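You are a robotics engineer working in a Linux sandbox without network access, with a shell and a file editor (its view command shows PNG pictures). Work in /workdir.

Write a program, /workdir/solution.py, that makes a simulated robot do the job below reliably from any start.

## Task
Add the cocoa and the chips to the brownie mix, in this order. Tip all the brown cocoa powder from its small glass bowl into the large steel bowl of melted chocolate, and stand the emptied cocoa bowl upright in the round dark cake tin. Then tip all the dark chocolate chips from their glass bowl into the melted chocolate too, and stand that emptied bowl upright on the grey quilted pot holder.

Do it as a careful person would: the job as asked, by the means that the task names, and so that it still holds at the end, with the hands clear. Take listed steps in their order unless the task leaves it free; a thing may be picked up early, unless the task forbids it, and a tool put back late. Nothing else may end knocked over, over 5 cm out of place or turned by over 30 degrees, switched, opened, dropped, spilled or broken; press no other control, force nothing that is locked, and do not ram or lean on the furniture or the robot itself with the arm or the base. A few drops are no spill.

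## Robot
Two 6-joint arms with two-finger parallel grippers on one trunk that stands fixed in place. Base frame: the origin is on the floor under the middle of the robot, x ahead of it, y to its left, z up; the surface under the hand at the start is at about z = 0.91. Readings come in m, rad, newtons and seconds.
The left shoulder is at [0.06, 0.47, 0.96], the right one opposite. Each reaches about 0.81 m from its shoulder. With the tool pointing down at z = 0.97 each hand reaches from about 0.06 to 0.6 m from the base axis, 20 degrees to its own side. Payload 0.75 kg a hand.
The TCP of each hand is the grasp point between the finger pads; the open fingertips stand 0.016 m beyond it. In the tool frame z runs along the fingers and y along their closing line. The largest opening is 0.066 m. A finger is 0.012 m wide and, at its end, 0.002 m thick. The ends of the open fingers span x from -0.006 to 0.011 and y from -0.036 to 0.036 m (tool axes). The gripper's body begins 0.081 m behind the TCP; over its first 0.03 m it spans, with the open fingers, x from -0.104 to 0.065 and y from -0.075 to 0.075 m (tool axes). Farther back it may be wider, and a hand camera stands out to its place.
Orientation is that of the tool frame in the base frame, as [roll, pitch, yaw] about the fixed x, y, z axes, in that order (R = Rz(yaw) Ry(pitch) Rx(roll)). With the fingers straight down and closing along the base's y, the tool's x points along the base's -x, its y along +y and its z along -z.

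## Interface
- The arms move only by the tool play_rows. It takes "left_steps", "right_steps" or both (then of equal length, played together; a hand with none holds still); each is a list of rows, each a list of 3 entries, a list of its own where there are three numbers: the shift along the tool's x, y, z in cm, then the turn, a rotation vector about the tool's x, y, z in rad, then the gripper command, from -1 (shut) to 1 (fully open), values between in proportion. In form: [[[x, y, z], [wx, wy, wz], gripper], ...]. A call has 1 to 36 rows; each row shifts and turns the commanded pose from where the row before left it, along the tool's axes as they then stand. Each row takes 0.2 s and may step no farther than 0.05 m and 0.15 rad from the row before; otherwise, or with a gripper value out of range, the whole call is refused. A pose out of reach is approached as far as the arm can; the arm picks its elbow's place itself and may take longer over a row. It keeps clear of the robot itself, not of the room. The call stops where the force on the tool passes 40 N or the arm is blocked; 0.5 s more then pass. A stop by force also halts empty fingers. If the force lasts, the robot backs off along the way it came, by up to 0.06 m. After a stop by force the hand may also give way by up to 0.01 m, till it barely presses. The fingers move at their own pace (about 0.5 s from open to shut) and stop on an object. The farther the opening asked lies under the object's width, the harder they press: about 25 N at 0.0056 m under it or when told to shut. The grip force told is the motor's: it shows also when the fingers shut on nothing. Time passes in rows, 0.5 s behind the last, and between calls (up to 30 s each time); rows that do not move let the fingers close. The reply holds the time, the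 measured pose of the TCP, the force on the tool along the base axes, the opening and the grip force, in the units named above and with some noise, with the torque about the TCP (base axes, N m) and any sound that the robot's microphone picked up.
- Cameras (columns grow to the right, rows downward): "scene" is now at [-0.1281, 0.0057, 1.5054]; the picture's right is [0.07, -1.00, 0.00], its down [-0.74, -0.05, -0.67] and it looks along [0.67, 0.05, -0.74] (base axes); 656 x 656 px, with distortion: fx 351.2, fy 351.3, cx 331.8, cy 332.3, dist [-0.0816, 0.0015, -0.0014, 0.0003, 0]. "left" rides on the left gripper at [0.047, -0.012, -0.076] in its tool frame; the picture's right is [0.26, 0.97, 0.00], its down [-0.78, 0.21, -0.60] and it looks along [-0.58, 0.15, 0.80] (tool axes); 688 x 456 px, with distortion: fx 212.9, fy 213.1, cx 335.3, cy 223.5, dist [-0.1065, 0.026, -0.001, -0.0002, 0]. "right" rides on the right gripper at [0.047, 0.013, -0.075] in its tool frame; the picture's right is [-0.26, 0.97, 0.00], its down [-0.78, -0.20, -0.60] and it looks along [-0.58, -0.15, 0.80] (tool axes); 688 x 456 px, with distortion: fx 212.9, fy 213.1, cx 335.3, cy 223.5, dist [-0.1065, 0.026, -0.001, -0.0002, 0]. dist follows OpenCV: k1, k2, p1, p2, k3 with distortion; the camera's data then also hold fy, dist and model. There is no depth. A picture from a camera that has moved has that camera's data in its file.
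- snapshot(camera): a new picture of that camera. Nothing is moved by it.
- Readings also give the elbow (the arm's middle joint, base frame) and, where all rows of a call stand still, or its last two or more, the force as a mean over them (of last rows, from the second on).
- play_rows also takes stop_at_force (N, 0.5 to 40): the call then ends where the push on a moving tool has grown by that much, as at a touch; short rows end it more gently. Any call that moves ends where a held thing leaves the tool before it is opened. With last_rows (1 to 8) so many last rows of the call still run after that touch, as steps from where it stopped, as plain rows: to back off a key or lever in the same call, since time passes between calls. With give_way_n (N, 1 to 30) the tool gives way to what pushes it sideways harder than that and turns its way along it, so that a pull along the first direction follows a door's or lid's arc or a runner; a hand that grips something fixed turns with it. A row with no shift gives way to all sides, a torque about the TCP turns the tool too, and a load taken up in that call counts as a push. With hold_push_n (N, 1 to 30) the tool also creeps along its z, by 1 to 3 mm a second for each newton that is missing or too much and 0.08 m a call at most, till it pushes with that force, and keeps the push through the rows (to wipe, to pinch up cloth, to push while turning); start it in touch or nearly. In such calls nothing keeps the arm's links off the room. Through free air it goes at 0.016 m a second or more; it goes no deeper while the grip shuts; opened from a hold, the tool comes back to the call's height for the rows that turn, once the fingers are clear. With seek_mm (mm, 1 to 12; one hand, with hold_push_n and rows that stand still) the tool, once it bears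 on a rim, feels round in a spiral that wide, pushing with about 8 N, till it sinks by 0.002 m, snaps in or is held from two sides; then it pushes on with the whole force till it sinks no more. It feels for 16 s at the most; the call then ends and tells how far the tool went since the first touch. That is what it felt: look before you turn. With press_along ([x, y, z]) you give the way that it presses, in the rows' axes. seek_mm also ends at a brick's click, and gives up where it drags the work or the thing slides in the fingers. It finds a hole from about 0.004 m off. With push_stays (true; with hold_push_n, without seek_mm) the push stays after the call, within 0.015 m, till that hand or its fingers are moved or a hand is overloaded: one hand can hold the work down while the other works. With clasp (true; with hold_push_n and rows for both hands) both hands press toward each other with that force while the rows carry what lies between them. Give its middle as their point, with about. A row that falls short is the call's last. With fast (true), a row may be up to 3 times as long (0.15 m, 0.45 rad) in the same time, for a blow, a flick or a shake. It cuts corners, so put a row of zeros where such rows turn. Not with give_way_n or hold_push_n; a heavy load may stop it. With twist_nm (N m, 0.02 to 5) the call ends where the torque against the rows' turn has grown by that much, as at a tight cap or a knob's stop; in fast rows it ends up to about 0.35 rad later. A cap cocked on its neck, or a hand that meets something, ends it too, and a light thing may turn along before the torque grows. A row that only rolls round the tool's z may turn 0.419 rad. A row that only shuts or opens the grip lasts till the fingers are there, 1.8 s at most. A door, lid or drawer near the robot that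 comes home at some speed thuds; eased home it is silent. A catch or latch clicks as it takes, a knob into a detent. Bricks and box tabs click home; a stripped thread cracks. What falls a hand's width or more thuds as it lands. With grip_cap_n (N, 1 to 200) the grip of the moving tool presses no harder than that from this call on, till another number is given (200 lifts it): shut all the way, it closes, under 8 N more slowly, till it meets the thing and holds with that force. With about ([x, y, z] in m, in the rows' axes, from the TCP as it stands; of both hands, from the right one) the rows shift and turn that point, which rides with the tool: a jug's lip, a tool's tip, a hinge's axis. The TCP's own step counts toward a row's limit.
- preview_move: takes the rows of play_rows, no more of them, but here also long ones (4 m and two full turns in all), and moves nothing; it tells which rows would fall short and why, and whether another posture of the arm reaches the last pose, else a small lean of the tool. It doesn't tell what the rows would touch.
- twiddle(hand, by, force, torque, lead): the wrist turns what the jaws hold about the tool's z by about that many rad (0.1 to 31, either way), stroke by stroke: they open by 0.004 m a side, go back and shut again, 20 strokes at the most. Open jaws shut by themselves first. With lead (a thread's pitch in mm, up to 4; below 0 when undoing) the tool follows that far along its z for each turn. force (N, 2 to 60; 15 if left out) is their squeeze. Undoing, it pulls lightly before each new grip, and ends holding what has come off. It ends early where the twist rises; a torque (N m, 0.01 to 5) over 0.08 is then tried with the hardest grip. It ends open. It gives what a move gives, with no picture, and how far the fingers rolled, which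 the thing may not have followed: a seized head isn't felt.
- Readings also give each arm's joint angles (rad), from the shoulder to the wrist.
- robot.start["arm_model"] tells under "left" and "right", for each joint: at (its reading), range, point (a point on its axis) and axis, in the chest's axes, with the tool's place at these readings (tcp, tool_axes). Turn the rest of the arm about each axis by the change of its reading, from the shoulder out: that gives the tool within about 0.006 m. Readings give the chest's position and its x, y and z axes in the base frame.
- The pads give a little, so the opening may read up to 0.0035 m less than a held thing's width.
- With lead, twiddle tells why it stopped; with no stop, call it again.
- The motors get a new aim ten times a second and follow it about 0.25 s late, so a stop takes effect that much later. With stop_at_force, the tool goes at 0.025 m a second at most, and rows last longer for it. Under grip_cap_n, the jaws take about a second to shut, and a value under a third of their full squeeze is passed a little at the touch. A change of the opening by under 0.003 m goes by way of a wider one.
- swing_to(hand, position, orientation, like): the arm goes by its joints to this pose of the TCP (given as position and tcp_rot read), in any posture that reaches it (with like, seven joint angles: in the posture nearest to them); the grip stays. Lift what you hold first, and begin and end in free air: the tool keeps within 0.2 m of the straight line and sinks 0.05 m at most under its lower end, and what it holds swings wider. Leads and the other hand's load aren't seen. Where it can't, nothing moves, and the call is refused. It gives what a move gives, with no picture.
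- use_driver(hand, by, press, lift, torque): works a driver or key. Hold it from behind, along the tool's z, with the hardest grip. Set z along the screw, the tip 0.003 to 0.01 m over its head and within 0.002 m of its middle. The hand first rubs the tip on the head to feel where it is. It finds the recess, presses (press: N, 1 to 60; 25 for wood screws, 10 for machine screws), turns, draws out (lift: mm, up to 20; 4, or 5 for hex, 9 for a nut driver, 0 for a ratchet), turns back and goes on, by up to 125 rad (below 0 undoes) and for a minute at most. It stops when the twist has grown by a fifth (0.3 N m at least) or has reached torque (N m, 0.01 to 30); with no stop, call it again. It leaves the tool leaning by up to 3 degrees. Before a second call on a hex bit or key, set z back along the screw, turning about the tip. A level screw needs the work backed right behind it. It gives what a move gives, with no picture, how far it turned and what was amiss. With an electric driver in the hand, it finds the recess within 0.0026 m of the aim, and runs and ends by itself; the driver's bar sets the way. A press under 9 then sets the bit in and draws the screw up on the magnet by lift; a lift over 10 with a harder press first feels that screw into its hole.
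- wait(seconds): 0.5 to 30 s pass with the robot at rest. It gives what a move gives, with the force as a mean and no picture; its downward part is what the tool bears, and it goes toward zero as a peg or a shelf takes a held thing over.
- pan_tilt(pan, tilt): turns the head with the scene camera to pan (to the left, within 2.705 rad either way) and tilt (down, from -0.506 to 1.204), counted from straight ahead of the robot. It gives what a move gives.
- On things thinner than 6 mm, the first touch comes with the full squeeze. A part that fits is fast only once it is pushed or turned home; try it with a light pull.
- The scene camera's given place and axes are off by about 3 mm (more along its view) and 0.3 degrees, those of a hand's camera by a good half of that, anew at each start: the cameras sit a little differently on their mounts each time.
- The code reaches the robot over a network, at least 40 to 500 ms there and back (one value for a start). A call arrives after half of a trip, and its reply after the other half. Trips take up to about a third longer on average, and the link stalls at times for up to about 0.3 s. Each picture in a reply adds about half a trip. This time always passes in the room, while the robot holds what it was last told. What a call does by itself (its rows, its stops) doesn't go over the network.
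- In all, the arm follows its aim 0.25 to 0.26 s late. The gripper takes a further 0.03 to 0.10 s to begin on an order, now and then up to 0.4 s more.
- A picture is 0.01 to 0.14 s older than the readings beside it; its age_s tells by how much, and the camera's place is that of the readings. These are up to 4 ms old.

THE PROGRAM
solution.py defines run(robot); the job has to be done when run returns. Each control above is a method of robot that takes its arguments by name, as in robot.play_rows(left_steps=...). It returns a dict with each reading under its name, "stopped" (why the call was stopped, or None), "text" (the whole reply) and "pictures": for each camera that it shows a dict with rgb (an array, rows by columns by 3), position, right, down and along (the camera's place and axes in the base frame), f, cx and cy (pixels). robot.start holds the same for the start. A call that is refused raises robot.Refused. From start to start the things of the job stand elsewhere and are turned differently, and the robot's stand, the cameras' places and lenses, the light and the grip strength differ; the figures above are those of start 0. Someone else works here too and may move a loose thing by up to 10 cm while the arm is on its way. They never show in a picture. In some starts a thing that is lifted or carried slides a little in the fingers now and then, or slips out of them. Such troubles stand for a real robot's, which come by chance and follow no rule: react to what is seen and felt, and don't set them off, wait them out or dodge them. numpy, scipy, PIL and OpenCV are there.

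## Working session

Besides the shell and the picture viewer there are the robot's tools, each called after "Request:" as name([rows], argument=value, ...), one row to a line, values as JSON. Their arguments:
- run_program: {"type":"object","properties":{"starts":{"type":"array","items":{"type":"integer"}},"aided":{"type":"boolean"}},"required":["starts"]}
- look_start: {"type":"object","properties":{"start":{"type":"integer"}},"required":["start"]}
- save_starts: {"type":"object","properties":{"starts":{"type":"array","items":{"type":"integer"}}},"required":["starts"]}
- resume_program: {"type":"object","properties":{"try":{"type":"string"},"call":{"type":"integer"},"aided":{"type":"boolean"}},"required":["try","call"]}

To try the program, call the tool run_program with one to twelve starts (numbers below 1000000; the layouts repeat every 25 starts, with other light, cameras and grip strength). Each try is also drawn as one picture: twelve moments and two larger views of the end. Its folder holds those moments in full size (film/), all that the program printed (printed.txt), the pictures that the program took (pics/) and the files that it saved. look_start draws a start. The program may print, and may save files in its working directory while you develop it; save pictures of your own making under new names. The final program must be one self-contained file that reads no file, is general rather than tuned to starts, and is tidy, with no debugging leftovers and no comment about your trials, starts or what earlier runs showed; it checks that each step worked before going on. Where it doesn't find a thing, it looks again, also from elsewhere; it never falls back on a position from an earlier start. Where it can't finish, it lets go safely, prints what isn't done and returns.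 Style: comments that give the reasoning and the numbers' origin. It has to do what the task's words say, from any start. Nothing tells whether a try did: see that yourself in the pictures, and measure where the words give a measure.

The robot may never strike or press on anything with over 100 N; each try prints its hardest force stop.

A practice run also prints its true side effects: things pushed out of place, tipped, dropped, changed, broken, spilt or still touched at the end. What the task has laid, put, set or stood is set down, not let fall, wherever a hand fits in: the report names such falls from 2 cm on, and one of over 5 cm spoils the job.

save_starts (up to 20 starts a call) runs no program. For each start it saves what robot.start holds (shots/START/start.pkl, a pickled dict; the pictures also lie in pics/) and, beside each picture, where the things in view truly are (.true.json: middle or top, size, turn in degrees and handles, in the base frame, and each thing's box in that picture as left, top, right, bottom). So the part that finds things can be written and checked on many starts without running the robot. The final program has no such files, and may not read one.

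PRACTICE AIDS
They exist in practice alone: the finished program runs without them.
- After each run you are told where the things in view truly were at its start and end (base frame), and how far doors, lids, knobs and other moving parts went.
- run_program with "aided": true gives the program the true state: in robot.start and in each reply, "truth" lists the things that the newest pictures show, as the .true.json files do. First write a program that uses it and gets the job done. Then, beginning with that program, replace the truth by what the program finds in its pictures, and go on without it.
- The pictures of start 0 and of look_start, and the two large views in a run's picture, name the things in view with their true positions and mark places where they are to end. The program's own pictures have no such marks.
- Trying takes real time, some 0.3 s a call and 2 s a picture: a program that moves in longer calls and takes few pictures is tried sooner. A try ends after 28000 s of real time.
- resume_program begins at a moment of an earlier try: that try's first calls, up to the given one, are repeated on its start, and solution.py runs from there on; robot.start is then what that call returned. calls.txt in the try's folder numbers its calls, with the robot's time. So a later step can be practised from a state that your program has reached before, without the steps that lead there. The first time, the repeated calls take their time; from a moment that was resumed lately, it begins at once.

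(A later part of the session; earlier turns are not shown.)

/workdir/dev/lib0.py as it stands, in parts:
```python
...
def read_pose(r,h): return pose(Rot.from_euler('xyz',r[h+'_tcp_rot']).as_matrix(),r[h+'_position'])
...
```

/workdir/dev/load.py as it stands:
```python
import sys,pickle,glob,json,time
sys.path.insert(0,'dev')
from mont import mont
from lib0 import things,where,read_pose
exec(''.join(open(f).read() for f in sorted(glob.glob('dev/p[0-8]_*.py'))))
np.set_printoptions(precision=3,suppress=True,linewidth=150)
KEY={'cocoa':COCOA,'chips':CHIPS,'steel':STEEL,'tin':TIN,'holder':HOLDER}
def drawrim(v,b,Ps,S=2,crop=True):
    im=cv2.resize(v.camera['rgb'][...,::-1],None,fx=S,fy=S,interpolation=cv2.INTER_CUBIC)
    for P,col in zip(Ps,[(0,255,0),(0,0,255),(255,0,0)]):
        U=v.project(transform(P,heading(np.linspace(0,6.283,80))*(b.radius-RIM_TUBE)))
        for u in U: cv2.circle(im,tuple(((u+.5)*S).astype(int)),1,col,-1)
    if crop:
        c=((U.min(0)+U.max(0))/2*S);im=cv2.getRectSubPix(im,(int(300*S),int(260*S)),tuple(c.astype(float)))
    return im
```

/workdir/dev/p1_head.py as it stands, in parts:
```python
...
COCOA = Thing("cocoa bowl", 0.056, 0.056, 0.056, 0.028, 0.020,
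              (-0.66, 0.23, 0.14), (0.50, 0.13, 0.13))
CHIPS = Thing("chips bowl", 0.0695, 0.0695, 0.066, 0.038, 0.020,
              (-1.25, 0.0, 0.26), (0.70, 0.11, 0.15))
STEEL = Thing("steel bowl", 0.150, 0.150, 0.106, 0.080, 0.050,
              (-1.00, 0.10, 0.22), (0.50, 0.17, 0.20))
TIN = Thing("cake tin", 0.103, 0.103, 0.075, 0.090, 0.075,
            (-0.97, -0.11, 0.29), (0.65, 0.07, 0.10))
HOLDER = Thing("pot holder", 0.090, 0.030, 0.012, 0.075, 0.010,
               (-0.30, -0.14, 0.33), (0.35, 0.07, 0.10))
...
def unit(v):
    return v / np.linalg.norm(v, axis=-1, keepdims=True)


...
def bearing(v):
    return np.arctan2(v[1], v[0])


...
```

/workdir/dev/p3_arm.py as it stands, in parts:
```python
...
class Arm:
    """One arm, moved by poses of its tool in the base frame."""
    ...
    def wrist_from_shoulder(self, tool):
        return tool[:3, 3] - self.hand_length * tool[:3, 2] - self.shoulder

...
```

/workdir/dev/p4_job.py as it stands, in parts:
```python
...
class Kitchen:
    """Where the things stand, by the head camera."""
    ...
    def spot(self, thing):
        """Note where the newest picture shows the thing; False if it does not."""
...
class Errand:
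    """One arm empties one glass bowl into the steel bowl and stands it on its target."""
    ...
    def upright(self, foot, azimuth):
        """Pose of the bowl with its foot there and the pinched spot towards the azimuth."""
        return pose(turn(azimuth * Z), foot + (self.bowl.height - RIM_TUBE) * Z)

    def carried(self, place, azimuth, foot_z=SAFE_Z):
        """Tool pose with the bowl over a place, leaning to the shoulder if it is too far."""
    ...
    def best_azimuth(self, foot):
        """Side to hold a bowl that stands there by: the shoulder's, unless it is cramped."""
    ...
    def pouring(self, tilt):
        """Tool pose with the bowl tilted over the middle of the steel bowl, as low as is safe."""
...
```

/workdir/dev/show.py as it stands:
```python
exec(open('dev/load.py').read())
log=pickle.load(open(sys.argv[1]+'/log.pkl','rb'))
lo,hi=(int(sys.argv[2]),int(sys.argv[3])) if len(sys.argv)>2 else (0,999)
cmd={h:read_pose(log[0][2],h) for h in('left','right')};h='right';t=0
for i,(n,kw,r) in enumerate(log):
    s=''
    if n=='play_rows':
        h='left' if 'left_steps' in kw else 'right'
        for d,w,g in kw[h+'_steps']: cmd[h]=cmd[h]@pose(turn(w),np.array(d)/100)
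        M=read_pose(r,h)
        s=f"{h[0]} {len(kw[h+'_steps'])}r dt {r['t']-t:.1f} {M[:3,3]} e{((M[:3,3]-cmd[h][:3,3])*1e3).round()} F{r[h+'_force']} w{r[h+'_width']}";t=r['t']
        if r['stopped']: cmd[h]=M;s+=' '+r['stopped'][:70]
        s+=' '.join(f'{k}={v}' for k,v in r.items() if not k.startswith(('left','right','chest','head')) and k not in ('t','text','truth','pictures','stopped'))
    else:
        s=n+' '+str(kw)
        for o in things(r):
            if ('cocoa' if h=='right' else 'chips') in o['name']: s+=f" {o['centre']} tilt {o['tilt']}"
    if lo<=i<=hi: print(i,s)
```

```bash
cd /workdir; for s in 1 7; do echo == $s; python dev/show.py runs/006_start$s; done; cat runs/006_start1/printed.txt; ls runs/006_start1 runs/006_start1/pics
```

```text
== 1
0 start {} [0.404, -0.306, 0.938] tilt 0
1 r 14r dt 5.2 [ 0.419 -0.253  1.063] e[-2. -3. -2.] F[-10.9, -7.0, -5.1] w0.0398
2 snapshot {'camera': 'right'} [0.404, -0.306, 0.938] tilt 0
3 r 8r dt 2.6 [ 0.353 -0.34   0.998] e[-1. -1.  4.] F[0.5, 1.1, 6.4] w0.0398
4 snapshot {'camera': 'right'} [0.404, -0.306, 0.938] tilt 0
5 r 5r dt 2.1 [ 0.358 -0.331  0.954] e[ 1. -1.  4.] F[1.1, -0.1, 6.0] w0.0398
6 snapshot {'camera': 'right'} [0.404, -0.306, 0.938] tilt 0
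7 r 3r dt 1.6 [ 0.358 -0.331  0.953] e[ 1. -0.  4.] F[-2.7, -1.7, 4.3] w0.003
8 r 7r dt 2.1 [ 0.365 -0.331  1.099] e[-0.  1. -8.] F[-2.9, 0.0, -10.1] w0.003
9 snapshot {'camera': 'right'} [0.409, -0.31, 1.083] tilt 6
10 r 14r dt 3.8 [0.441 0.005 1.119] e[ 0. -1. -6.] F[-1.7, -0.4, 1.7] w0.0029
11 snapshot {'camera': 'scene'} [0.483, 0.029, 1.107] tilt 60
12 r 19r dt 4.9 [ 0.554 -0.041  1.174] e[ 1.  3. -5.] F[1.8, 3.0, 3.7] w0.0029
13 snapshot {'camera': 'right'} [0.565, -0.011, 1.155] tilt 129
14 r 5r dt 1.7 [ 0.562 -0.069  1.208] e[ 4.  1. -8.] F[-22.1, -11.3, -3.0] w0.0029
15 snapshot {'camera': 'right'} [0.571, -0.035, 1.203] tilt 148
16 snapshot {'camera': 'scene'} [0.571, -0.035, 1.203] tilt 148
17 r 6r dt 2.2 [ 0.563 -0.069  1.208] e[ 5.  2. -9.] F[-16.4, -8.3, -1.7] w0.0029
18 snapshot {'camera': 'right'} [0.572, -0.035, 1.203] tilt 148
19 r 21r dt 5.0 [ 0.406 -0.037  1.095] e[  6.   5. -23.] F[20.6, 20.1, 8.9] w0.0029
20 r 8r dt 2.2 [ 0.366 -0.328  1.1  ] e[ 1.  4. -7.] F[9.9, 5.5, 4.7] w0.0029
21 snapshot {'camera': 'right'} [0.411, -0.308, 1.084] tilt 6
22 r 6r dt 2.2 [ 0.587 -0.271  1.097] e[-1.  2. -4.] F[-21.3, -7.6, -12.9] w0.0029
23 snapshot {'camera': 'right'} [0.638, -0.257, 1.087] tilt 8
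24 snapshot {'camera': 'scene'} [0.638, -0.257, 1.088] tilt 8
25 r 7r dt 2.3 [ 0.599 -0.276  0.967] e[  0.   1. -13.] F[16.2, 6.6, 2.8] w0.0029
26 snapshot {'camera': 'right'} [0.647, -0.263, 0.949] tilt 6
27 r 12r dt 1.6 [ 0.6   -0.276  0.96 ] e[ 1.  1. 25.] F[0.3, 0.4, -0.8] w0.0029 stopped in row 4 (right hand): the force on the tool changed by as mucstopped in row 4 (right hand)=the force on the tool changed by as much as was asked; the commanded pose now lies on the row's line, as far along as the tool got
28 snapshot {'camera': 'right'} [0.648, -0.263, 0.944] tilt 6
29 r 3r dt 1.6 [ 0.599 -0.276  0.956] e[-1. -1. -5.] F[17.3, 5.9, 3.9] w0.0217
30 r 7r dt 2.1 [ 0.599 -0.277  1.064] e[ -1.  -0. -12.] F[-3.7, -0.7, -8.6] w0.0217
31 snapshot {'camera': 'right'} [0.647, -0.261, 0.942] tilt 0
32 r 14r dt 3.5 [ 0.301 -0.473  1.156] e[-0. -3. -2.] F[9.8, 0.7, 6.6] w0.0217
33 snapshot {'camera': 'scene'} [0.647, -0.261, 0.942] tilt 0
34 l 14r dt 3.8 [0.423 0.252 1.074] e[-2.  4. -0.] F[-12.8, 8.9, -6.9] w0.0401
35 snapshot {'camera': 'left'} [0.416, 0.304, 0.943] tilt 0
36 l 8r dt 2.5 [0.35  0.338 1.01 ] e[-1.  0.  5.] F[-0.5, -1.9, 6.7] w0.0401
37 snapshot {'camera': 'left'} [0.416, 0.304, 0.943] tilt 0
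38 l 4r dt 2.0 [0.358 0.335 0.969] e[0. 1. 4.] F[0.9, -0.5, 6.7] w0.0401
39 snapshot {'camera': 'left'} [0.416, 0.304, 0.943] tilt 0
40 l 3r dt 1.5 [0.357 0.334 0.966] e[-1.  0.  2.] F[0.3, -1.9, 7.8] w0.0031
41 l 7r dt 2.0 [0.363 0.333 1.103] e[ -0.   1. -14.] F[-1.9, 2.1, -13.2] w0.0031
42 snapshot {'camera': 'left'} [0.425, 0.31, 1.079] tilt 1
43 l 14r dt 3.8 [ 0.434 -0.003  1.129] e[  0.   1. -11.] F[-15.4, 11.3, -9.1] w0.0031
44 snapshot {'camera': 'scene'} [0.488, -0.036, 1.097] tilt 53
45 l 19r dt 5.0 [0.538 0.056 1.167] e[  2.  -4. -11.] F[9.1, -4.6, 2.7] w0.0029
46 snapshot {'camera': 'left'} [0.537, 0.001, 1.126] tilt 122
47 l 5r dt 1.7 [0.545 0.089 1.206] e[  3.  -3. -10.] F[-23.0, 11.0, -2.8] w0.0029
48 snapshot {'camera': 'left'} [0.54, 0.025, 1.185] tilt 140
49 snapshot {'camera': 'scene'} [0.54, 0.025, 1.185] tilt 140
50 l 6r dt 2.2 [0.545 0.09  1.204] e[  3.  -2. -12.] F[-23.1, 10.7, -2.9] w0.0029
51 snapshot {'camera': 'left'} [0.539, 0.025, 1.183] tilt 141
52 l 21r dt 5.0 [0.381 0.025 1.103] e[  6.  -7. -26.] F[22.7, -27.0, 10.3] w0.0029
53 l 8r dt 2.2 [0.365 0.328 1.108] e[ 2. -3. -9.] F[13.2, -7.8, 6.3] w0.0029
54 snapshot {'camera': 'left'} [0.427, 0.307, 1.083] tilt 1
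55 l 6r dt 2.2 [0.559 0.292 1.111] e[-1. -1. -5.] F[-27.6, 9.8, -18.5] w0.0029
56 snapshot {'camera': 'left'} [0.624, 0.276, 1.088] tilt 2
57 snapshot {'camera': 'scene'} [0.625, 0.276, 1.088] tilt 2
58 l 7r dt 2.6 [0.555 0.303 0.979] e[  0.  -1. -19.] F[22.1, -7.6, 2.4] w0.0029
59 snapshot {'camera': 'left'} [0.619, 0.287, 0.954] tilt 1
60 l 12r dt 1.8 [0.554 0.303 0.977] e[ 0. -1. 23.] F[1.6, 0.1, 0.6] w0.0029 stopped in row 5 (left hand): the force on the tool changed by as muchstopped in row 5 (left hand)=the force on the tool changed by as much as was asked; the commanded pose now lies on the row's line, as far along as the tool got
61 snapshot {'camera': 'left'} [0.62, 0.286, 0.954] tilt 2
62 l 3r dt 1.5 [0.555 0.303 0.977] e[ 0.  0. -0.] F[11.5, -4.5, 5.3] w0.0219
63 l 7r dt 2.1 [0.55  0.305 1.104] e[-4.  2.  6.] F[-21.8, 7.0, -12.0] w0.0219
64 snapshot {'camera': 'left'} [0.621, 0.287, 0.953] tilt 1
65 l 14r dt 3.5 [0.301 0.471 1.155] e[ 1.  1. -3.] F[12.7, -0.6, 8.4] w0.0219
66 snapshot {'camera': 'scene'} [0.621, 0.287, 0.953] tilt 1
== 7
0 start {} [0.431, -0.266, 0.938] tilt 0
1 r 15r dt 5.4 [ 0.428 -0.208  1.059] e[-4. -2. -5.] F[-13.8, -11.0, -6.7] w0.0401
2 snapshot {'camera': 'right'} [0.431, -0.266, 0.938] tilt 0
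3 r 7r dt 2.5 [ 0.376 -0.295  0.996] e[1. 0. 4.] F[1.3, 2.0, 7.5] w0.0401
4 snapshot {'camera': 'right'} [0.431, -0.266, 0.938] tilt 0
5 r 4r dt 2.1 [ 0.385 -0.291  0.956] e[-0.  1.  5.] F[0.9, 2.1, 7.7] w0.0401
6 snapshot {'camera': 'right'} [0.431, -0.266, 0.938] tilt 0
7 r 3r dt 1.7 [ 0.386 -0.291  0.954] e[-0.  0.  3.] F[-2.0, -1.2, 5.8] w0.0028
8 r 7r dt 2.1 [ 0.385 -0.286  1.092] e[  0.   2. -16.] F[0.6, -1.4, -12.1] w0.0028
9 snapshot {'camera': 'right'} [0.43, -0.262, 1.073] tilt 3
10 r 13r dt 3.6 [0.436 0.009 1.12 ] e[-1.  1. -5.] F[4.3, 4.0, 6.4] w0.0032
11 snapshot {'camera': 'scene'} [0.475, 0.039, 1.097] tilt 53
12 r 19r dt 5.1 [ 0.532 -0.038  1.172] e[ 1.  4. -7.] F[0.8, 1.7, 2.1] w0.0032
13 snapshot {'camera': 'right'} [0.528, 0.009, 1.139] tilt 125
14 r 5r dt 1.9 [ 0.537 -0.066  1.207] e[ 2.  3. -9.] F[-19.3, -9.2, -2.0] w0.0032
15 snapshot {'camera': 'right'} [0.529, -0.01, 1.19] tilt 144
16 snapshot {'camera': 'scene'} [0.529, -0.01, 1.19] tilt 144
17 r 6r dt 2.4 [ 0.538 -0.065  1.207] e[  2.   3. -10.] F[-23.4, -11.8, -2.6] w0.0032
18 snapshot {'camera': 'right'} [0.53, -0.011, 1.19] tilt 144
19 r 21r dt 4.4 [0.444 0.014 1.095] e[ 56.  46. -22.] F[-25.5, -20.0, -12.7] w0.0032 stopped in row 18 (right hand): the force on the tool passed its limitstops so far=1, the hardest at 40 N stopped in row 18 (right hand)=the force on the tool passed its limit at 40 N (the readings are from after the stop); the commanded pose is now the measured one
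20 snapshot {'camera': 'scene'} [0.481, 0.043, 1.07] tilt 53
21 snapshot {'camera': 'right'} [0.481, 0.043, 1.07] tilt 53
22 r 13r dt 3.7 [ 0.302 -0.47   1.147] e[  2.  -0. -11.] F[9.3, 0.2, 1.2] w0.0032stops so far=1, the hardest at 40 N
23 snapshot {'camera': 'scene'} [0.297, -0.516, 1.116] tilt 17
24 l 14r dt 3.9 [0.405 0.278 1.075] e[-2.  3.  1.] F[-11.2, 8.1, -5.0] w0.0402stops so far=1, the hardest at 40 N
25 snapshot {'camera': 'left'} [0.397, 0.331, 0.943] tilt 0
26 l 8r dt 2.7 [0.32  0.358 1.008] e[-2.  1.  5.] F[-0.9, -0.2, 6.7] w0.0402stops so far=1, the hardest at 40 N
27 snapshot {'camera': 'left'} [0.397, 0.331, 0.943] tilt 0
28 l 4r dt 2.0 [0.33  0.355 0.968] e[-1.  1.  4.] F[-1.3, -0.2, 7.3] w0.0402stops so far=1, the hardest at 40 N
29 snapshot {'camera': 'left'} [0.397, 0.331, 0.943] tilt 0
30 l 3r dt 1.7 [0.33  0.355 0.967] e[-2. -0.  3.] F[-2.2, 0.0, 5.4] w0.0034stops so far=1, the hardest at 40 N
31 l 7r dt 2.0 [0.331 0.355 1.11 ] e[-3. -0. -8.] F[-3.5, 2.0, -13.6] w0.0035stops so far=1, the hardest at 40 N
32 snapshot {'camera': 'left'} [0.394, 0.334, 1.082] tilt 3
33 l 15r dt 4.1 [ 0.423 -0.012  1.126] e[ -0.  -1. -13.] F[-22.9, 19.4, -15.0] w0.0031stops so far=1, the hardest at 40 N
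34 snapshot {'camera': 'scene'} [0.477, -0.051, 1.09] tilt 53
35 l 19r dt 5.2 [0.53  0.057 1.165] e[  2.  -5. -14.] F[8.2, -6.2, 1.6] w0.0031stops so far=1, the hardest at 40 N
36 snapshot {'camera': 'left'} [0.524, -0.006, 1.116] tilt 120
37 l 5r dt 1.9 [0.537 0.091 1.207] e[ 2. -3. -9.] F[-20.8, 9.9, -2.4] w0.0031stops so far=1, the hardest at 40 N
38 snapshot {'camera': 'left'} [0.526, 0.015, 1.178] tilt 139
39 snapshot {'camera': 'scene'} [0.526, 0.015, 1.178] tilt 139
40 l 6r dt 2.3 [0.537 0.09  1.206] e[  2.  -5. -11.] F[-20.0, 9.9, -2.5] w0.0031stops so far=1, the hardest at 40 N
41 snapshot {'camera': 'left'} [0.526, 0.014, 1.177] tilt 139
42 l 21r dt 5.1 [0.379 0.022 1.101] e[  7.  -8. -29.] F[21.4, -25.6, 10.0] w0.0031stops so far=1, the hardest at 40 N
43 l 9r dt 2.5 [0.337 0.347 1.108] e[ 4. -8. -9.] F[11.7, -5.3, 4.5] w0.0031stops so far=1, the hardest at 40 N
44 snapshot {'camera': 'left'} [0.402, 0.328, 1.082] tilt 1
45 l 8r dt 2.7 [0.614 0.29  1.095] e[-1.  2. -9.] F[-24.8, 7.7, -15.7] w0.0031stops so far=1, the hardest at 40 N
46 snapshot {'camera': 'left'} [0.683, 0.269, 1.085] tilt 13
47 snapshot {'camera': 'scene'} [0.683, 0.269, 1.085] tilt 13
48 l 7r dt 2.8 [0.605 0.293 0.984] e[ -0.   1. -14.] F[14.2, -3.8, 4.4] w0.0031stops so far=1, the hardest at 40 N
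49 snapshot {'camera': 'left'} [0.67, 0.274, 0.959] tilt 1
50 l 12r dt 1.6 [0.605 0.293 0.979] e[-0.  1. 25.] F[-14.5, 4.8, -7.7] w0.0031 stopped in row 3 (left hand): the force on the tool changed by as muchstops so far=1, the hardest at 40 N stopped in row 3 (left hand)=the force on the tool changed by as much as was asked; the commanded pose now lies on the row's line, as far along as the tool got
51 snapshot {'camera': 'left'} [0.67, 0.274, 0.954] tilt 2
52 l 3r dt 1.6 [0.606 0.293 0.975] e[ 0. -0. -3.] F[17.6, -5.1, 5.3] w0.0218stops so far=1, the hardest at 40 N
53 l 7r dt 2.1 [0.609 0.292 1.073] e[  1.  -0. -17.] F[5.1, -0.8, -6.4] w0.0218stops so far=1, the hardest at 40 N
54 snapshot {'camera': 'left'} [0.671, 0.274, 0.953] tilt 1
55 l 14r dt 3.7 [0.301 0.47  1.156] e[ 1. -0. -2.] F[11.4, -0.1, 7.2] w0.0218stops so far=1, the hardest at 40 N
56 snapshot {'camera': 'scene'} [0.671, 0.274, 0.953] tilt 1
DBG above [ 0.412 -0.31   0.91 ] 0.5521613955497742 0.9819376 -155.01784904918108
DBG fit1 [ 0.41  -0.313  0.963] [-0.256  0.877] 0.49837956
DBG fit2 [ 0.403 -0.306  0.958] [-1.879  2.353] 0.55969477
DBG hold [-1.363  0.895 -7.218] [2.063 0.597] 0.4776427
DBG steel (array([0.558, 0.   , 0.91 ]), np.float64(0.5443646907806396), np.float32(0.9259924))
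DBG hold [-0.351  1.226 -7.654] [2.336 0.145] 0.48774537
DBG target [ 0.636 -0.256  0.91 ] [ 0.638 -0.262  0.91 ] 0.4414082467556 0.5890691 -159.6163248912732
DBG touch stopped in row 4 (right hand): the force on the tool changed by as much as was asked; the commanded pose now lies on the row's line, as far along as the tool got
DBG above [0.422 0.304 0.91 ] 0.5842415690422058 0.7822222 155.1488300443799
DBG fit1 [0.419 0.306 0.973] [ 0.163 -0.537] 0.5787331
DBG fit2 [0.416 0.304 0.972] [0.761 1.108] 0.48669374
DBG hold [-1.132 -5.001 -4.776] [-0.23   2.135] 0.38422927
DBG steel (array([0.54, 0.  , 0.91]), np.float64(0.5595885515213013), np.float32(0.8693397))
DBG hold [-0.651 -6.307 -4.363] [-0.589  2.064] 0.3631197
DBG target [0.622 0.272 0.91 ] [0.616 0.282 0.91 ] 0.5534206628799438 0.8543316 160.6074236932525
DBG touch stopped in row 5 (left hand): the force on the tool changed by as much as was asked; the commanded pose now lies on the row's line, as far along as the tool got
runs/006_start1:
calls.txt
film
film.png
log.pkl
pics
printed.txt
solution.py

runs/006_start1/pics:
000_left.json
000_left.png
000_right.json
000_right.png
000_scene.json
000_scene.png
003_right.json
003_right.png
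005_right.json
005_right.png
007_right.json
007_right.png
011_right.json
011_right.png
014_scene.json
014_scene.png
016_right.json
016_right.png
019_right.json
019_right.png
020_scene.json
020_scene.png
022_right.json
022_right.png
026_right.json
026_right.png
028_right.json
028_right.png
029_scene.json
029_scene.png
031_right.json
031_right.png
033_right.json
033_right.png
037_right.json
037_right.png
040_scene.json
040_scene.png
042_left.json
042_left.png
045_left.json
045_left.png
047_left.json
047_left.png
051_left.json
051_left.png
053_scene.json
053_scene.png
055_left.json
055_left.png
058_left.json
058_left.png
059_scene.json
059_scene.png
061_left.json
061_left.png
065_left.json
065_left.png
067_left.json
067_left.png
068_scene.json
068_scene.png
070_left.json
070_left.png
072_left.json
072_left.png
076_left.json
076_left.png
079_scene.json
079_scene.png
```

```bash
cd /workdir; cat dev/mont.py dev/lib0.py | head -80; P=runs/006_start1/pics; python dev/mont.py view/a.png 3 0.9 $P/011_right.png $P/022_right.png $P/026_right.png $P/028_right.png $P/033_right.png $P/037_right.png $P/051_left.png $P/061_left.png $P/065_left.png $P/067_left.png $P/072_left.png $P/076_left.png
```

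```text
import sys,cv2,numpy as np,os
def mont(ims,cols,out,scale=1):
    h=max(i.shape[0] for i in ims);w=max(i.shape[1] for i in ims)
    ims=[cv2.copyMakeBorder(i,0,h-i.shape[0],0,w-i.shape[1],cv2.BORDER_CONSTANT) for i in ims]
    while len(ims)%cols: ims.append(np.zeros_like(ims[0]))
    m=np.vstack([np.hstack(ims[i:i+cols]) for i in range(0,len(ims),cols)])
    if scale!=1: m=cv2.resize(m,None,fx=scale,fy=scale,interpolation=cv2.INTER_AREA if scale<1 else cv2.INTER_CUBIC)
    cv2.imwrite(out,m)
if __name__=='__main__':
    ims=[]
    for f in sys.argv[4:]:
        i=cv2.imread(f);cv2.putText(i,f[-32:],(4,16),0,.55,(0,255,255),1);ims.append(i)
    mont(ims,int(sys.argv[2]),sys.argv[1],float(sys.argv[3]))
import numpy as np, cv2, pickle, time
from scipy.spatial.transform import Rotation as Rot
UP=np.array([0,0,1.])
def unit(v): return v/np.linalg.norm(v)
def heading(a): return np.array([np.cos(a),np.sin(a),0.])
def rot(axis,a): return Rot.from_rotvec(np.asarray(axis)*a).as_matrix()
def pose(R,p):
    T=np.eye(4);T[:3,:3]=R;T[:3,3]=p;return T
def read_pose(r,h): return pose(Rot.from_euler('xyz',r[h+'_tcp_rot']).as_matrix(),r[h+'_position'])
def grip_frame(az,lean,sgn):
    g=heading(az)
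    z=-UP*np.cos(lean)-g*np.sin(lean)
    x=sgn*np.cross(UP,g)
    return np.column_stack([x,np.cross(z,x),z])
class Arm:
    def __init__(s,robot,h,log):
        s.robot=robot;s.h=h;s.cmd=read_pose(robot.start,h);s.grip=1.;s.r=robot.start;s.log=log
    def rows(s,Ts,step=.03,turn=.12,grip=None):
        rows=[];cur=s.cmd
        for T in Ts:
            dp=T[:3,3]-cur[:3,3];w=Rot.from_matrix(cur[:3,:3].T@T[:3,:3]).as_rotvec()
            n=max(1,int(np.ceil(max(np.linalg.norm(dp)/step,np.linalg.norm(w)/turn))))
            for i in range(n):
                R=cur[:3,:3]@Rot.from_rotvec(w*i/n).as_matrix()
                rows.append([(R.T@dp/n*100).tolist(),(w/n).tolist(),s.grip])
            cur=T
        return rows
    def go(s,Ts,step=.03,turn=.12,grip=None,tag='',**kw):
        if grip is not None: s.grip=grip
        if isinstance(Ts,np.ndarray): Ts=[Ts]
        rows=s.rows(Ts,step,turn)
        for i in range(0,len(rows),36):
            s.r=s.robot.play_rows(**{s.h+'_steps':rows[i:i+36]},**kw)
            if s.r['stopped']: print('STOP',s.r['text']);break
        s.cmd=Ts[-1].copy()
        s.show(tag)
        if s.r['stopped']: s.cmd=read_pose(s.r,s.h)
        return s.r
    def show(s,tag):
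        r=s.r;h=s.h;M=read_pose(r,h)
        print(tag,'t',r['t'],'pos',M[:3,3].round(4),'err mm',((M[:3,3]-s.cmd[:3,3])*1e3).round(1),'deg',np.degrees(Rot.from_matrix(M[:3,:3]@s.cmd[:3,:3].T).as_rotvec()).round(1),'F',r[h+'_force'],'T',r[h+'_wrist_torque'],'w',r[h+'_width'],r[h+'_grip_force'],'q',r[h+'_joint angles'],{k:v for k,v in r.items() if not k.startswith(('left','right','chest','head')) and k not in ('t','text','truth','pictures','stopped')})
    def snap(s,cam,tag='',names=('cocoa','chips')):
        r=s.robot.snapshot(camera=cam)
        s.log.append((tag,cam,r))
        for o in things(r):
            if any(n in o['name'] for n in names): print('   truth',cam,{k:v for k,v in o.items() if k not in('box',)})
        return r
def things(r):
    t=r.get('truth',[])
    return t['things'] if isinstance(t,dict) and 'things' in t else t
def find(r,n):
    return [o for o in things(r) if n in o['name'] and 'centre' in o][0]
def where(r,n):
    o=[o for o in things(r) if n in o['name']][0]
    return np.array(o.get('centre',o.get('top')))
```

View /workdir/view/a.png

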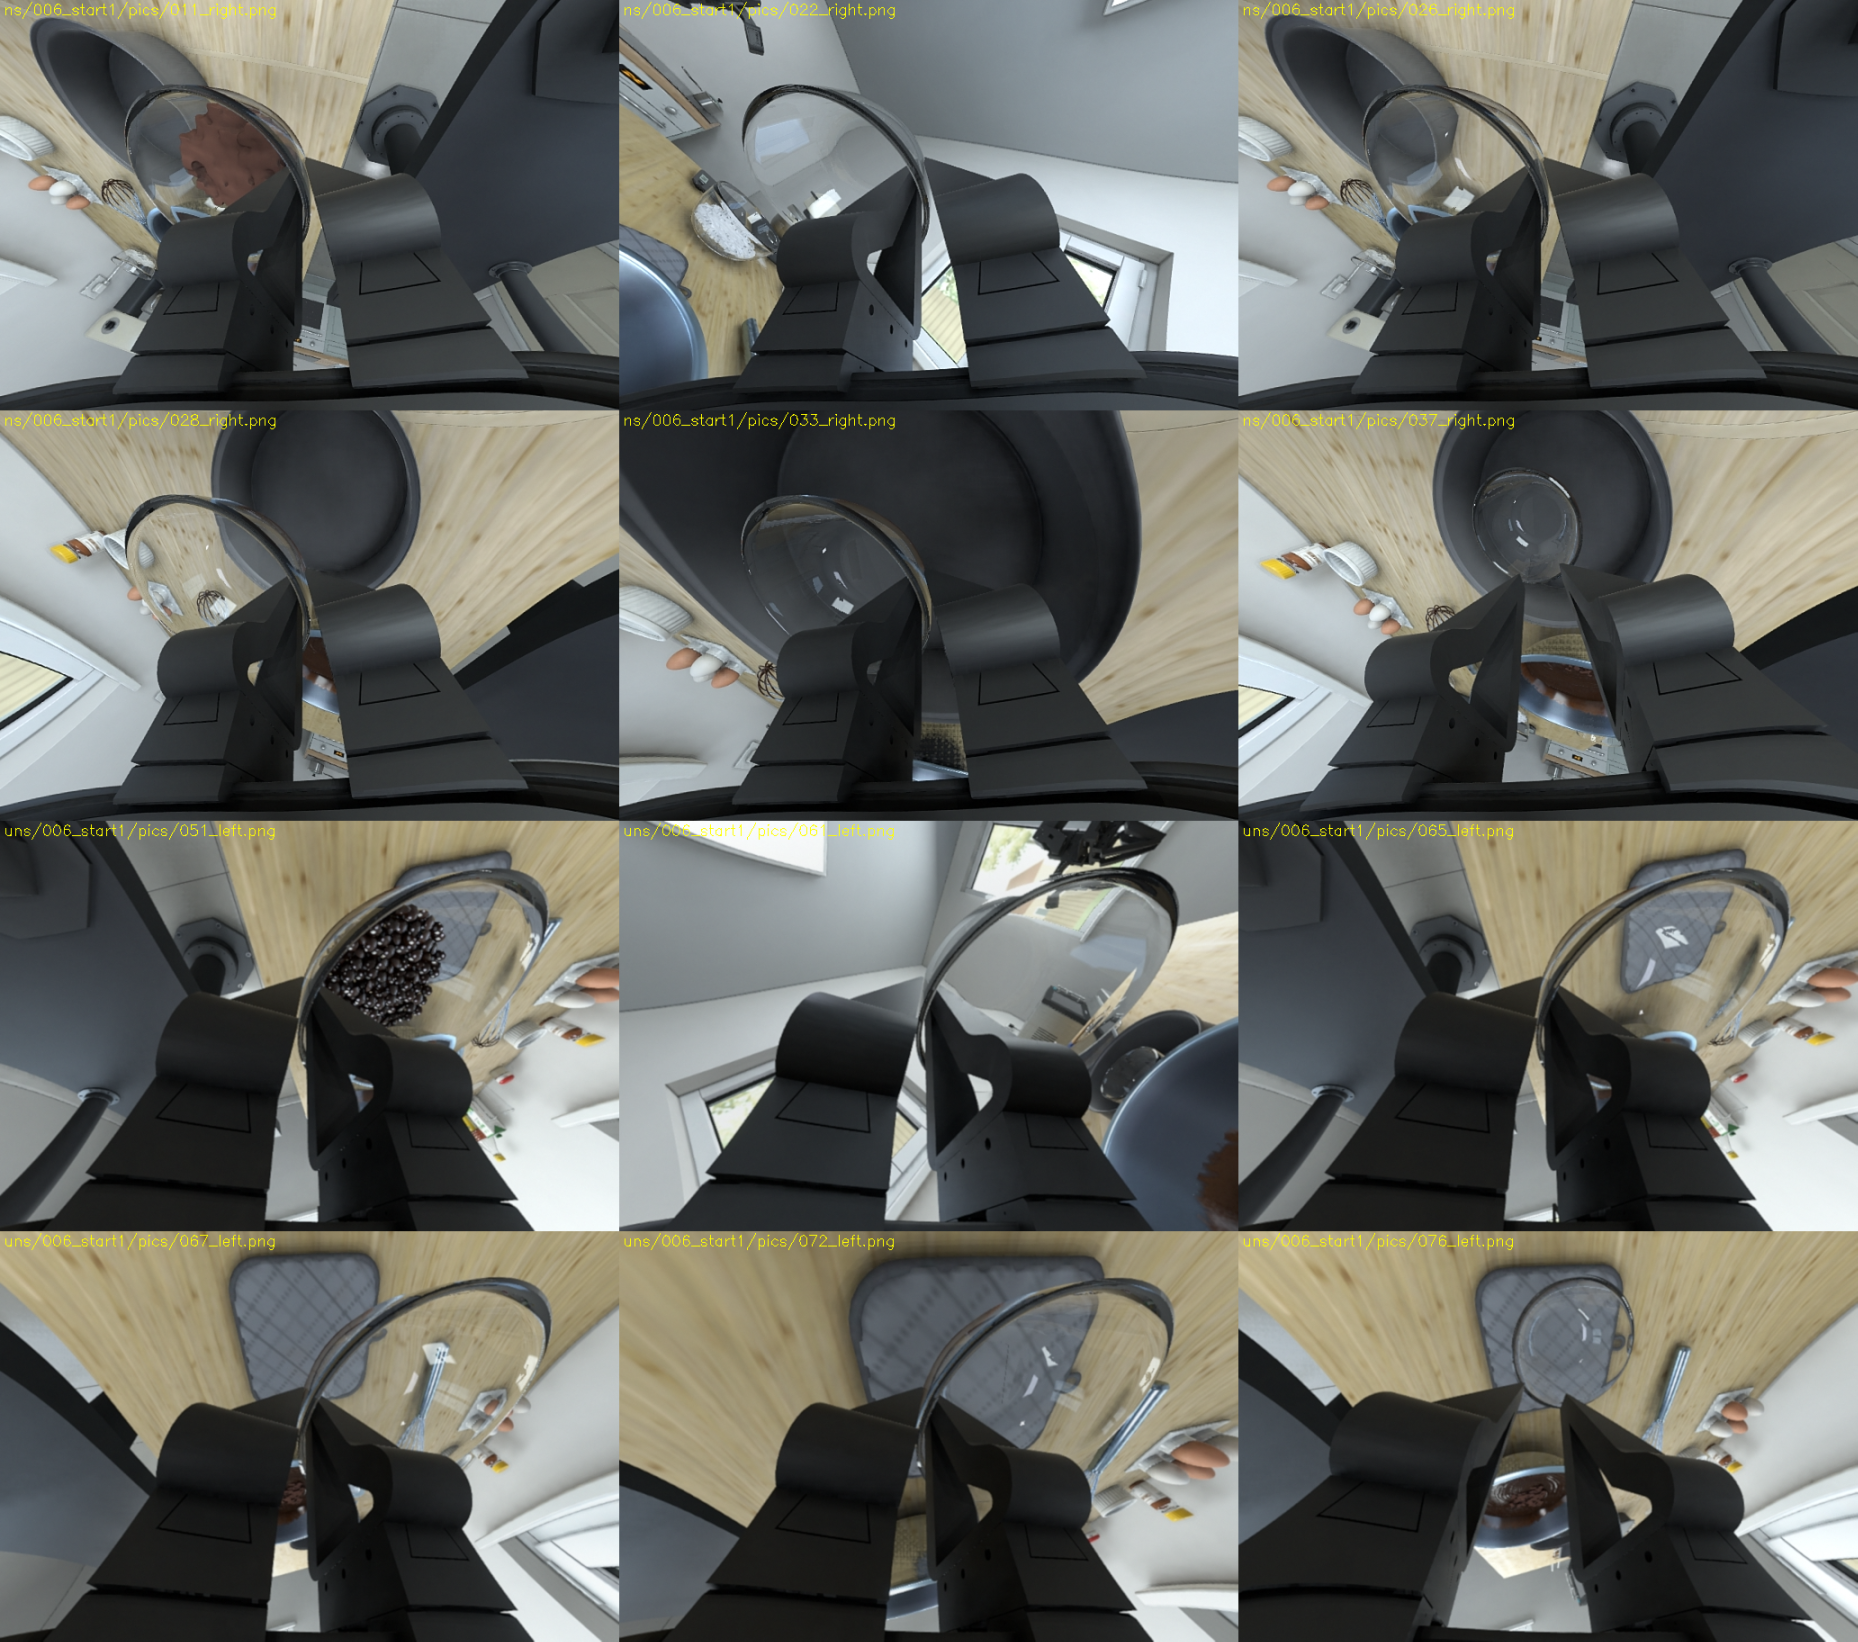

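```bash
cd /workdir; cat dev/t7.py; cat > dev/t8.py <<'E'
exec(open('dev/load.py').read())
out=[]
for d in sorted(glob.glob('runs/006*')):
    log=pickle.load(open(d+'/log.pkl','rb'))
    class R: start=log[0][2]
    A={h:Arm(R,h) for h in('left','right')}
    for i,(n,kw,r) in enumerate(log):
        if n=='play_rows':
            h='left' if 'left_steps' in kw else 'right'
            w=A[h].wrist_from_shoulder(read_pose(r,h));F=np.array(r[h+'_force'])
            out.append((np.linalg.norm(w),r[h+'_joint angles'][3],np.linalg.norm(F),F@unit(w),int(d[-1]),i))
out=np.array(sorted(out))
print(out[out[:,2]>17])
print(A['left'].reach,A['left'].hand_length)
E
python dev/t8.py
```

```text
import sys;sys.path.insert(0,'dev')
from kin import ik
exec(open('dev/load.py').read())
class R: start=pickle.load(open('shots/0/start.pkl','rb'))
k=Kitchen(R);a=Arm(R,'right')
for b in (COCOA,CHIPS):
  e=Errand(k,a,b,TIN,.004)
  for c in([.54,.05,.91],[.44,-.1,.91]):
    k.places[STEEL]=np.array(c);print(b.name,c)
    for t in(20,38,55,70,80,95,110,125,146,160):
        T=e.pouring(t);B=T@np.linalg.inv(e.hold);P=transform(B,e.hull[::4]);lip=P[P[:,2].argmin()]
        d,q=ik(T);print('  ',t,round(d,3),np.degrees(q).round(),(lip-[c[0],c[1],0]))
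    print(len(a.rows_through([e.pouring(55)]+[e.pouring(t) for t in np.arange(55,147,4)],.04,.145))-len(a.rows_through([e.pouring(55)],.04,.145)))
[[  0.485   1.48   17.049 -16.415   1.     34.   ]
 [  0.498   1.403  18.877 -18.206   7.      1.   ]
 [  0.506   1.363  17.773 -17.677   2.     30.   ]
 [  0.508   1.347  21.303  19.004   6.     10.   ]
 [  0.509   1.342  19.548 -19.496   6.     22.   ]
 [  0.509   1.34   18.835 -18.608   6.     30.   ]
 [  0.513   1.319  20.05  -20.008   2.     22.   ]
 [  0.521   1.269  20.759 -20.748   2.     50.   ]
 [  0.521   1.269  19.736 -19.585   2.     47.   ]
 [  0.524   1.248  23.493  22.317   1.     58.   ]
 [  0.529   1.216  25.851  24.042   2.     10.   ]
 [  0.529   1.216  21.275 -20.948   2.     63.   ]
 [  0.531   1.203  20.138 -19.954   6.     63.   ]
 [  0.532   1.194  22.232 -22.223   2.     55.   ]
 [  0.546   1.089  23.161 -22.997   7.     37.   ]
 [  0.547   1.087  22.456 -22.314   7.     40.   ]
 [  0.548   1.077  25.213 -25.119   6.     19.   ]
 [  0.552   1.044  25.622 -25.49    1.     50.   ]
 [  0.553   1.037  25.648 -25.492   1.     47.   ]
 [  0.556   1.014  24.755 -24.738   6.     55.   ]
 [  0.558   0.991  21.474 -21.303   7.     14.   ]
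 [  0.559   0.988  26.336 -26.15    7.     17.   ]
 [  0.559   0.988  18.69   18.515   1.     29.   ]
 [  0.561   0.97   19.053 -18.98    6.     47.   ]
 [  0.562   0.963  23.673 -23.495   6.     50.   ]
 [  0.565   0.939  17.716  17.328   1.     25.   ]
 [  0.567   0.918  19.075  18.976   7.     52.   ]
 [  0.568   0.906  17.105 -17.046   7.     50.   ]
 [  0.572   0.871  25.85  -25.577   1.     63.   ]
 [  0.574   0.853  29.158 -29.082   2.     19.   ]
 [  0.575   0.838  25.002 -24.898   1.     14.   ]
 [  0.575   0.836  18.459 -18.327   1.     17.   ]
 [  0.588   0.688  30.345 -30.335   7.     45.   ]
 [  0.589   0.672  26.036 -25.98    1.     22.   ]
 [  0.59    0.654  34.642 -34.581   1.     55.   ]
 [  0.591   0.639  21.158 -21.082   1.     43.   ]
 [  0.591   0.635  32.745 -32.739   6.     43.   ]
 [  0.592   0.637  30.126  28.993   1.     19.   ]
 [  0.592   0.628  28.389  26.831   6.     52.   ]
 [  0.592   0.628  34.833  33.325   7.     42.   ]
 [  0.593   0.614  36.748  35.037   1.     52.   ]
 [  0.593   0.616  33.552 -33.503   7.     33.   ]
 [  0.594   0.597  34.807 -34.687   7.     19.   ]]
0.5908754449423563 0.19980432928242572
```

```bash
cd /workdir; cat > dev/t9.py <<'E'
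exec(open('dev/load.py').read())
np.set_printoptions(precision=3,suppress=True,linewidth=220)
for s in range(20):
    class R: start=pickle.load(open(f'shots/{s}/start.pkl','rb'))
    k=Kitchen(R)
    for t in KEY.values(): k.spot(t)
    for h,b,t,f in(('right',COCOA,TIN,.004),('left',CHIPS,HOLDER,.012)):
        a=Arm(R,h);e=Errand(k,a,b,t,f)
        d=lambda T:np.linalg.norm(a.wrist_from_shoulder(T))
        az0=e.best_azimuth(k.places[b]);foot=np.append(k.places[t][:2],e.floor_z);az=e.best_azimuth(foot)
        a.reach=9
        print(s,h[0],k.places[STEEL][:2],np.array([d(e.pouring(x)) for x in(20,55,70,80,95,110,125,146)]),'pick %.3f'%d(e.upright(k.places[b],az0)@e.pinch),k.places[t][:2],'put %.3f hover %.3f'%(d(e.carried(foot,az,e.floor_z)),d(e.carried(foot,az))),'swing',round(np.degrees((az0-bearing(a.shoulder-k.places[b])))),round(np.degrees(az-bearing(a.shoulder-foot))))
E
python dev/t9.py
```

```text
0 r [0.48  0.048] [0.664 0.617 0.601 0.59  0.578 0.562 0.556 0.558] pick 0.354 [ 0.576 -0.208] put 0.513 hover 0.584 swing 0 0
0 l [0.48  0.048] [0.603 0.554 0.54  0.53  0.519 0.502 0.484 0.485] pick 0.291 [0.626 0.308] put 0.517 hover 0.587 swing 0 0
1 r [0.546 0.002] [0.673 0.627 0.611 0.599 0.588 0.572 0.565 0.568] pick 0.342 [ 0.636 -0.256] put 0.546 hover 0.614 swing 0 0
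1 l [0.546 0.002] [0.668 0.622 0.608 0.598 0.588 0.571 0.556 0.557] pick 0.342 [0.622 0.272] put 0.523 hover 0.593 swing 0 0
2 r [ 0.432 -0.05 ] [0.576 0.527 0.51  0.498 0.486 0.468 0.461 0.462] pick 0.273 [ 0.522 -0.308] put 0.432 hover 0.515 swing 0 0
2 l [ 0.432 -0.05 ] [0.639 0.591 0.577 0.567 0.557 0.54  0.524 0.524] pick 0.313 [0.518 0.216] put 0.458 hover 0.537 swing 0 0
3 r [0.438 0.004] [0.613 0.565 0.548 0.536 0.525 0.508 0.501 0.503] pick 0.266 [ 0.534 -0.252] put 0.461 hover 0.539 swing 0 0
3 l [0.438 0.004] [0.606 0.558 0.544 0.534 0.523 0.506 0.489 0.489] pick 0.275 [0.524 0.276] put 0.440 hover 0.521 swing 0 0
4 r [ 0.462 -0.05 ] [0.592 0.544 0.527 0.515 0.503 0.486 0.478 0.48 ] pick 0.278 [ 0.576 -0.33 ] put 0.472 hover 0.549 swing 0 0
4 l [ 0.462 -0.05 ] [0.654 0.606 0.593 0.583 0.573 0.556 0.54  0.541] pick 0.334 [0.532 0.22 ] put 0.467 hover 0.544 swing 0 0
5 r [ 0.502 -0.046] [0.618 0.57  0.554 0.542 0.53  0.514 0.506 0.508] pick 0.315 [ 0.586 -0.314] put 0.485 hover 0.560 swing 0 0
5 l [ 0.502 -0.046] [0.672 0.626 0.612 0.602 0.592 0.575 0.56  0.561] pick 0.324 [0.576 0.22 ] put 0.503 hover 0.575 swing 0 0
6 r [ 0.446 -0.094] [0.558 0.508 0.491 0.479 0.467 0.449 0.441 0.442] pick 0.263 [ 0.532 -0.358] put 0.428 hover 0.511 swing 0 0
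6 l [ 0.446 -0.094] [0.676 0.629 0.616 0.606 0.596 0.579 0.564 0.565] pick 0.345 [0.524 0.172] put 0.483 hover 0.558 swing 0 0
7 r [0.538 0.002] [0.668 0.622 0.606 0.594 0.582 0.567 0.56  0.563] pick 0.371 [ 0.624 -0.254] put 0.536 hover 0.605 swing 0 0
7 l [0.538 0.002] [0.664 0.617 0.603 0.593 0.583 0.566 0.55  0.552] pick 0.318 [0.674 0.268] put 0.570 hover 0.635 swing 0 0
8 r [ 0.49  -0.042] [0.613 0.565 0.549 0.537 0.525 0.508 0.501 0.503] pick 0.302 [ 0.608 -0.314] put 0.505 hover 0.577 swing 0 0
8 l [ 0.49  -0.042] [0.663 0.616 0.603 0.593 0.583 0.566 0.55  0.551] pick 0.311 [0.566 0.224] put 0.493 hover 0.567 swing 0 0
9 r [ 0.502 -0.042] [0.62  0.573 0.556 0.544 0.532 0.516 0.509 0.511] pick 0.318 [ 0.588 -0.304] put 0.490 hover 0.564 swing 0 0
9 l [ 0.502 -0.042] [0.67  0.623 0.61  0.6   0.59  0.573 0.557 0.558] pick 0.322 [0.578 0.224] put 0.503 hover 0.575 swing 0 0
10 r [0.438 0.002] [0.611 0.564 0.547 0.535 0.523 0.507 0.499 0.501] pick 0.289 [ 0.534 -0.252] put 0.461 hover 0.539 swing 0 0
10 l [0.438 0.002] [0.608 0.559 0.545 0.535 0.525 0.507 0.49  0.49 ] pick 0.286 [0.514 0.272] put 0.433 hover 0.515 swing 0 0
11 r [ 0.502 -0.044] [0.619 0.571 0.555 0.543 0.531 0.515 0.508 0.51 ] pick 0.286 [ 0.586 -0.31 ] put 0.486 hover 0.561 swing 0 0
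11 l [ 0.502 -0.044] [0.671 0.624 0.611 0.601 0.591 0.574 0.559 0.56 ] pick 0.318 [0.576 0.224] put 0.501 hover 0.574 swing 0 0
12 r [ 0.496 -0.044] [0.615 0.568 0.551 0.539 0.527 0.511 0.503 0.505] pick 0.282 [ 0.568 -0.318] put 0.468 hover 0.546 swing 0 0
12 l [ 0.496 -0.044] [0.668 0.621 0.608 0.598 0.587 0.571 0.555 0.556] pick 0.329 [0.572 0.22 ] put 0.500 hover 0.572 swing 0 0
13 r [0.492 0.006] [0.643 0.597 0.58  0.568 0.557 0.541 0.534 0.536] pick 0.308 [ 0.578 -0.258] put 0.495 hover 0.569 swing 0 0
13 l [0.492 0.006] [0.634 0.586 0.573 0.562 0.552 0.535 0.519 0.519] pick 0.302 [0.57 0.27] put 0.480 hover 0.555 swing 0 0
14 r [ 0.494 -0.044] [0.614 0.566 0.55  0.538 0.526 0.51  0.502 0.504] pick 0.288 [ 0.584 -0.306] put 0.485 hover 0.561 swing 0 0
14 l [ 0.494 -0.044] [0.667 0.62  0.606 0.596 0.586 0.569 0.554 0.555] pick 0.347 [0.574 0.22 ] put 0.501 hover 0.574 swing 0 0
15 r [ 0.438 -0.002] [0.609 0.561 0.544 0.532 0.52  0.504 0.496 0.498] pick 0.285 [ 0.536 -0.258] put 0.460 hover 0.538 swing 0 0
15 l [ 0.438 -0.002] [0.61  0.562 0.548 0.538 0.527 0.51  0.493 0.493] pick 0.284 [0.546 0.274] put 0.458 hover 0.537 swing 0 0
16 r [0.436 0.002] [0.61  0.562 0.546 0.534 0.522 0.506 0.498 0.5  ] pick 0.302 [ 0.534 -0.258] put 0.458 hover 0.537 swing 0 0
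16 l [0.436 0.002] [0.607 0.558 0.544 0.534 0.524 0.506 0.489 0.489] pick 0.260 [0.52  0.272] put 0.438 hover 0.520 swing 0 0
17 r [ 0.49  -0.002] [0.637 0.59  0.574 0.562 0.55  0.534 0.527 0.529] pick 0.327 [ 0.586 -0.262] put 0.501 hover 0.574 swing 0 0
17 l [ 0.49  -0.002] [0.638 0.59  0.577 0.567 0.556 0.539 0.523 0.524] pick 0.298 [0.576 0.27 ] put 0.485 hover 0.560 swing 0 0
18 r [0.508 0.006] [0.653 0.606 0.59  0.578 0.567 0.551 0.544 0.546] pick 0.303 [ 0.572 -0.272] put 0.486 hover 0.561 swing 0 0
18 l [0.508 0.006] [0.643 0.596 0.582 0.572 0.562 0.545 0.529 0.529] pick 0.279 [0.568 0.272] put 0.477 hover 0.553 swing 0 0
19 r [0.534 0.004] [0.667 0.621 0.604 0.593 0.581 0.566 0.559 0.562] pick 0.323 [ 0.63  -0.252] put 0.542 hover 0.610 swing 0 0
19 l [0.534 0.004] [0.66  0.613 0.599 0.589 0.579 0.562 0.546 0.547] pick 0.331 [0.612 0.272] put 0.515 hover 0.585 swing 0 0
```

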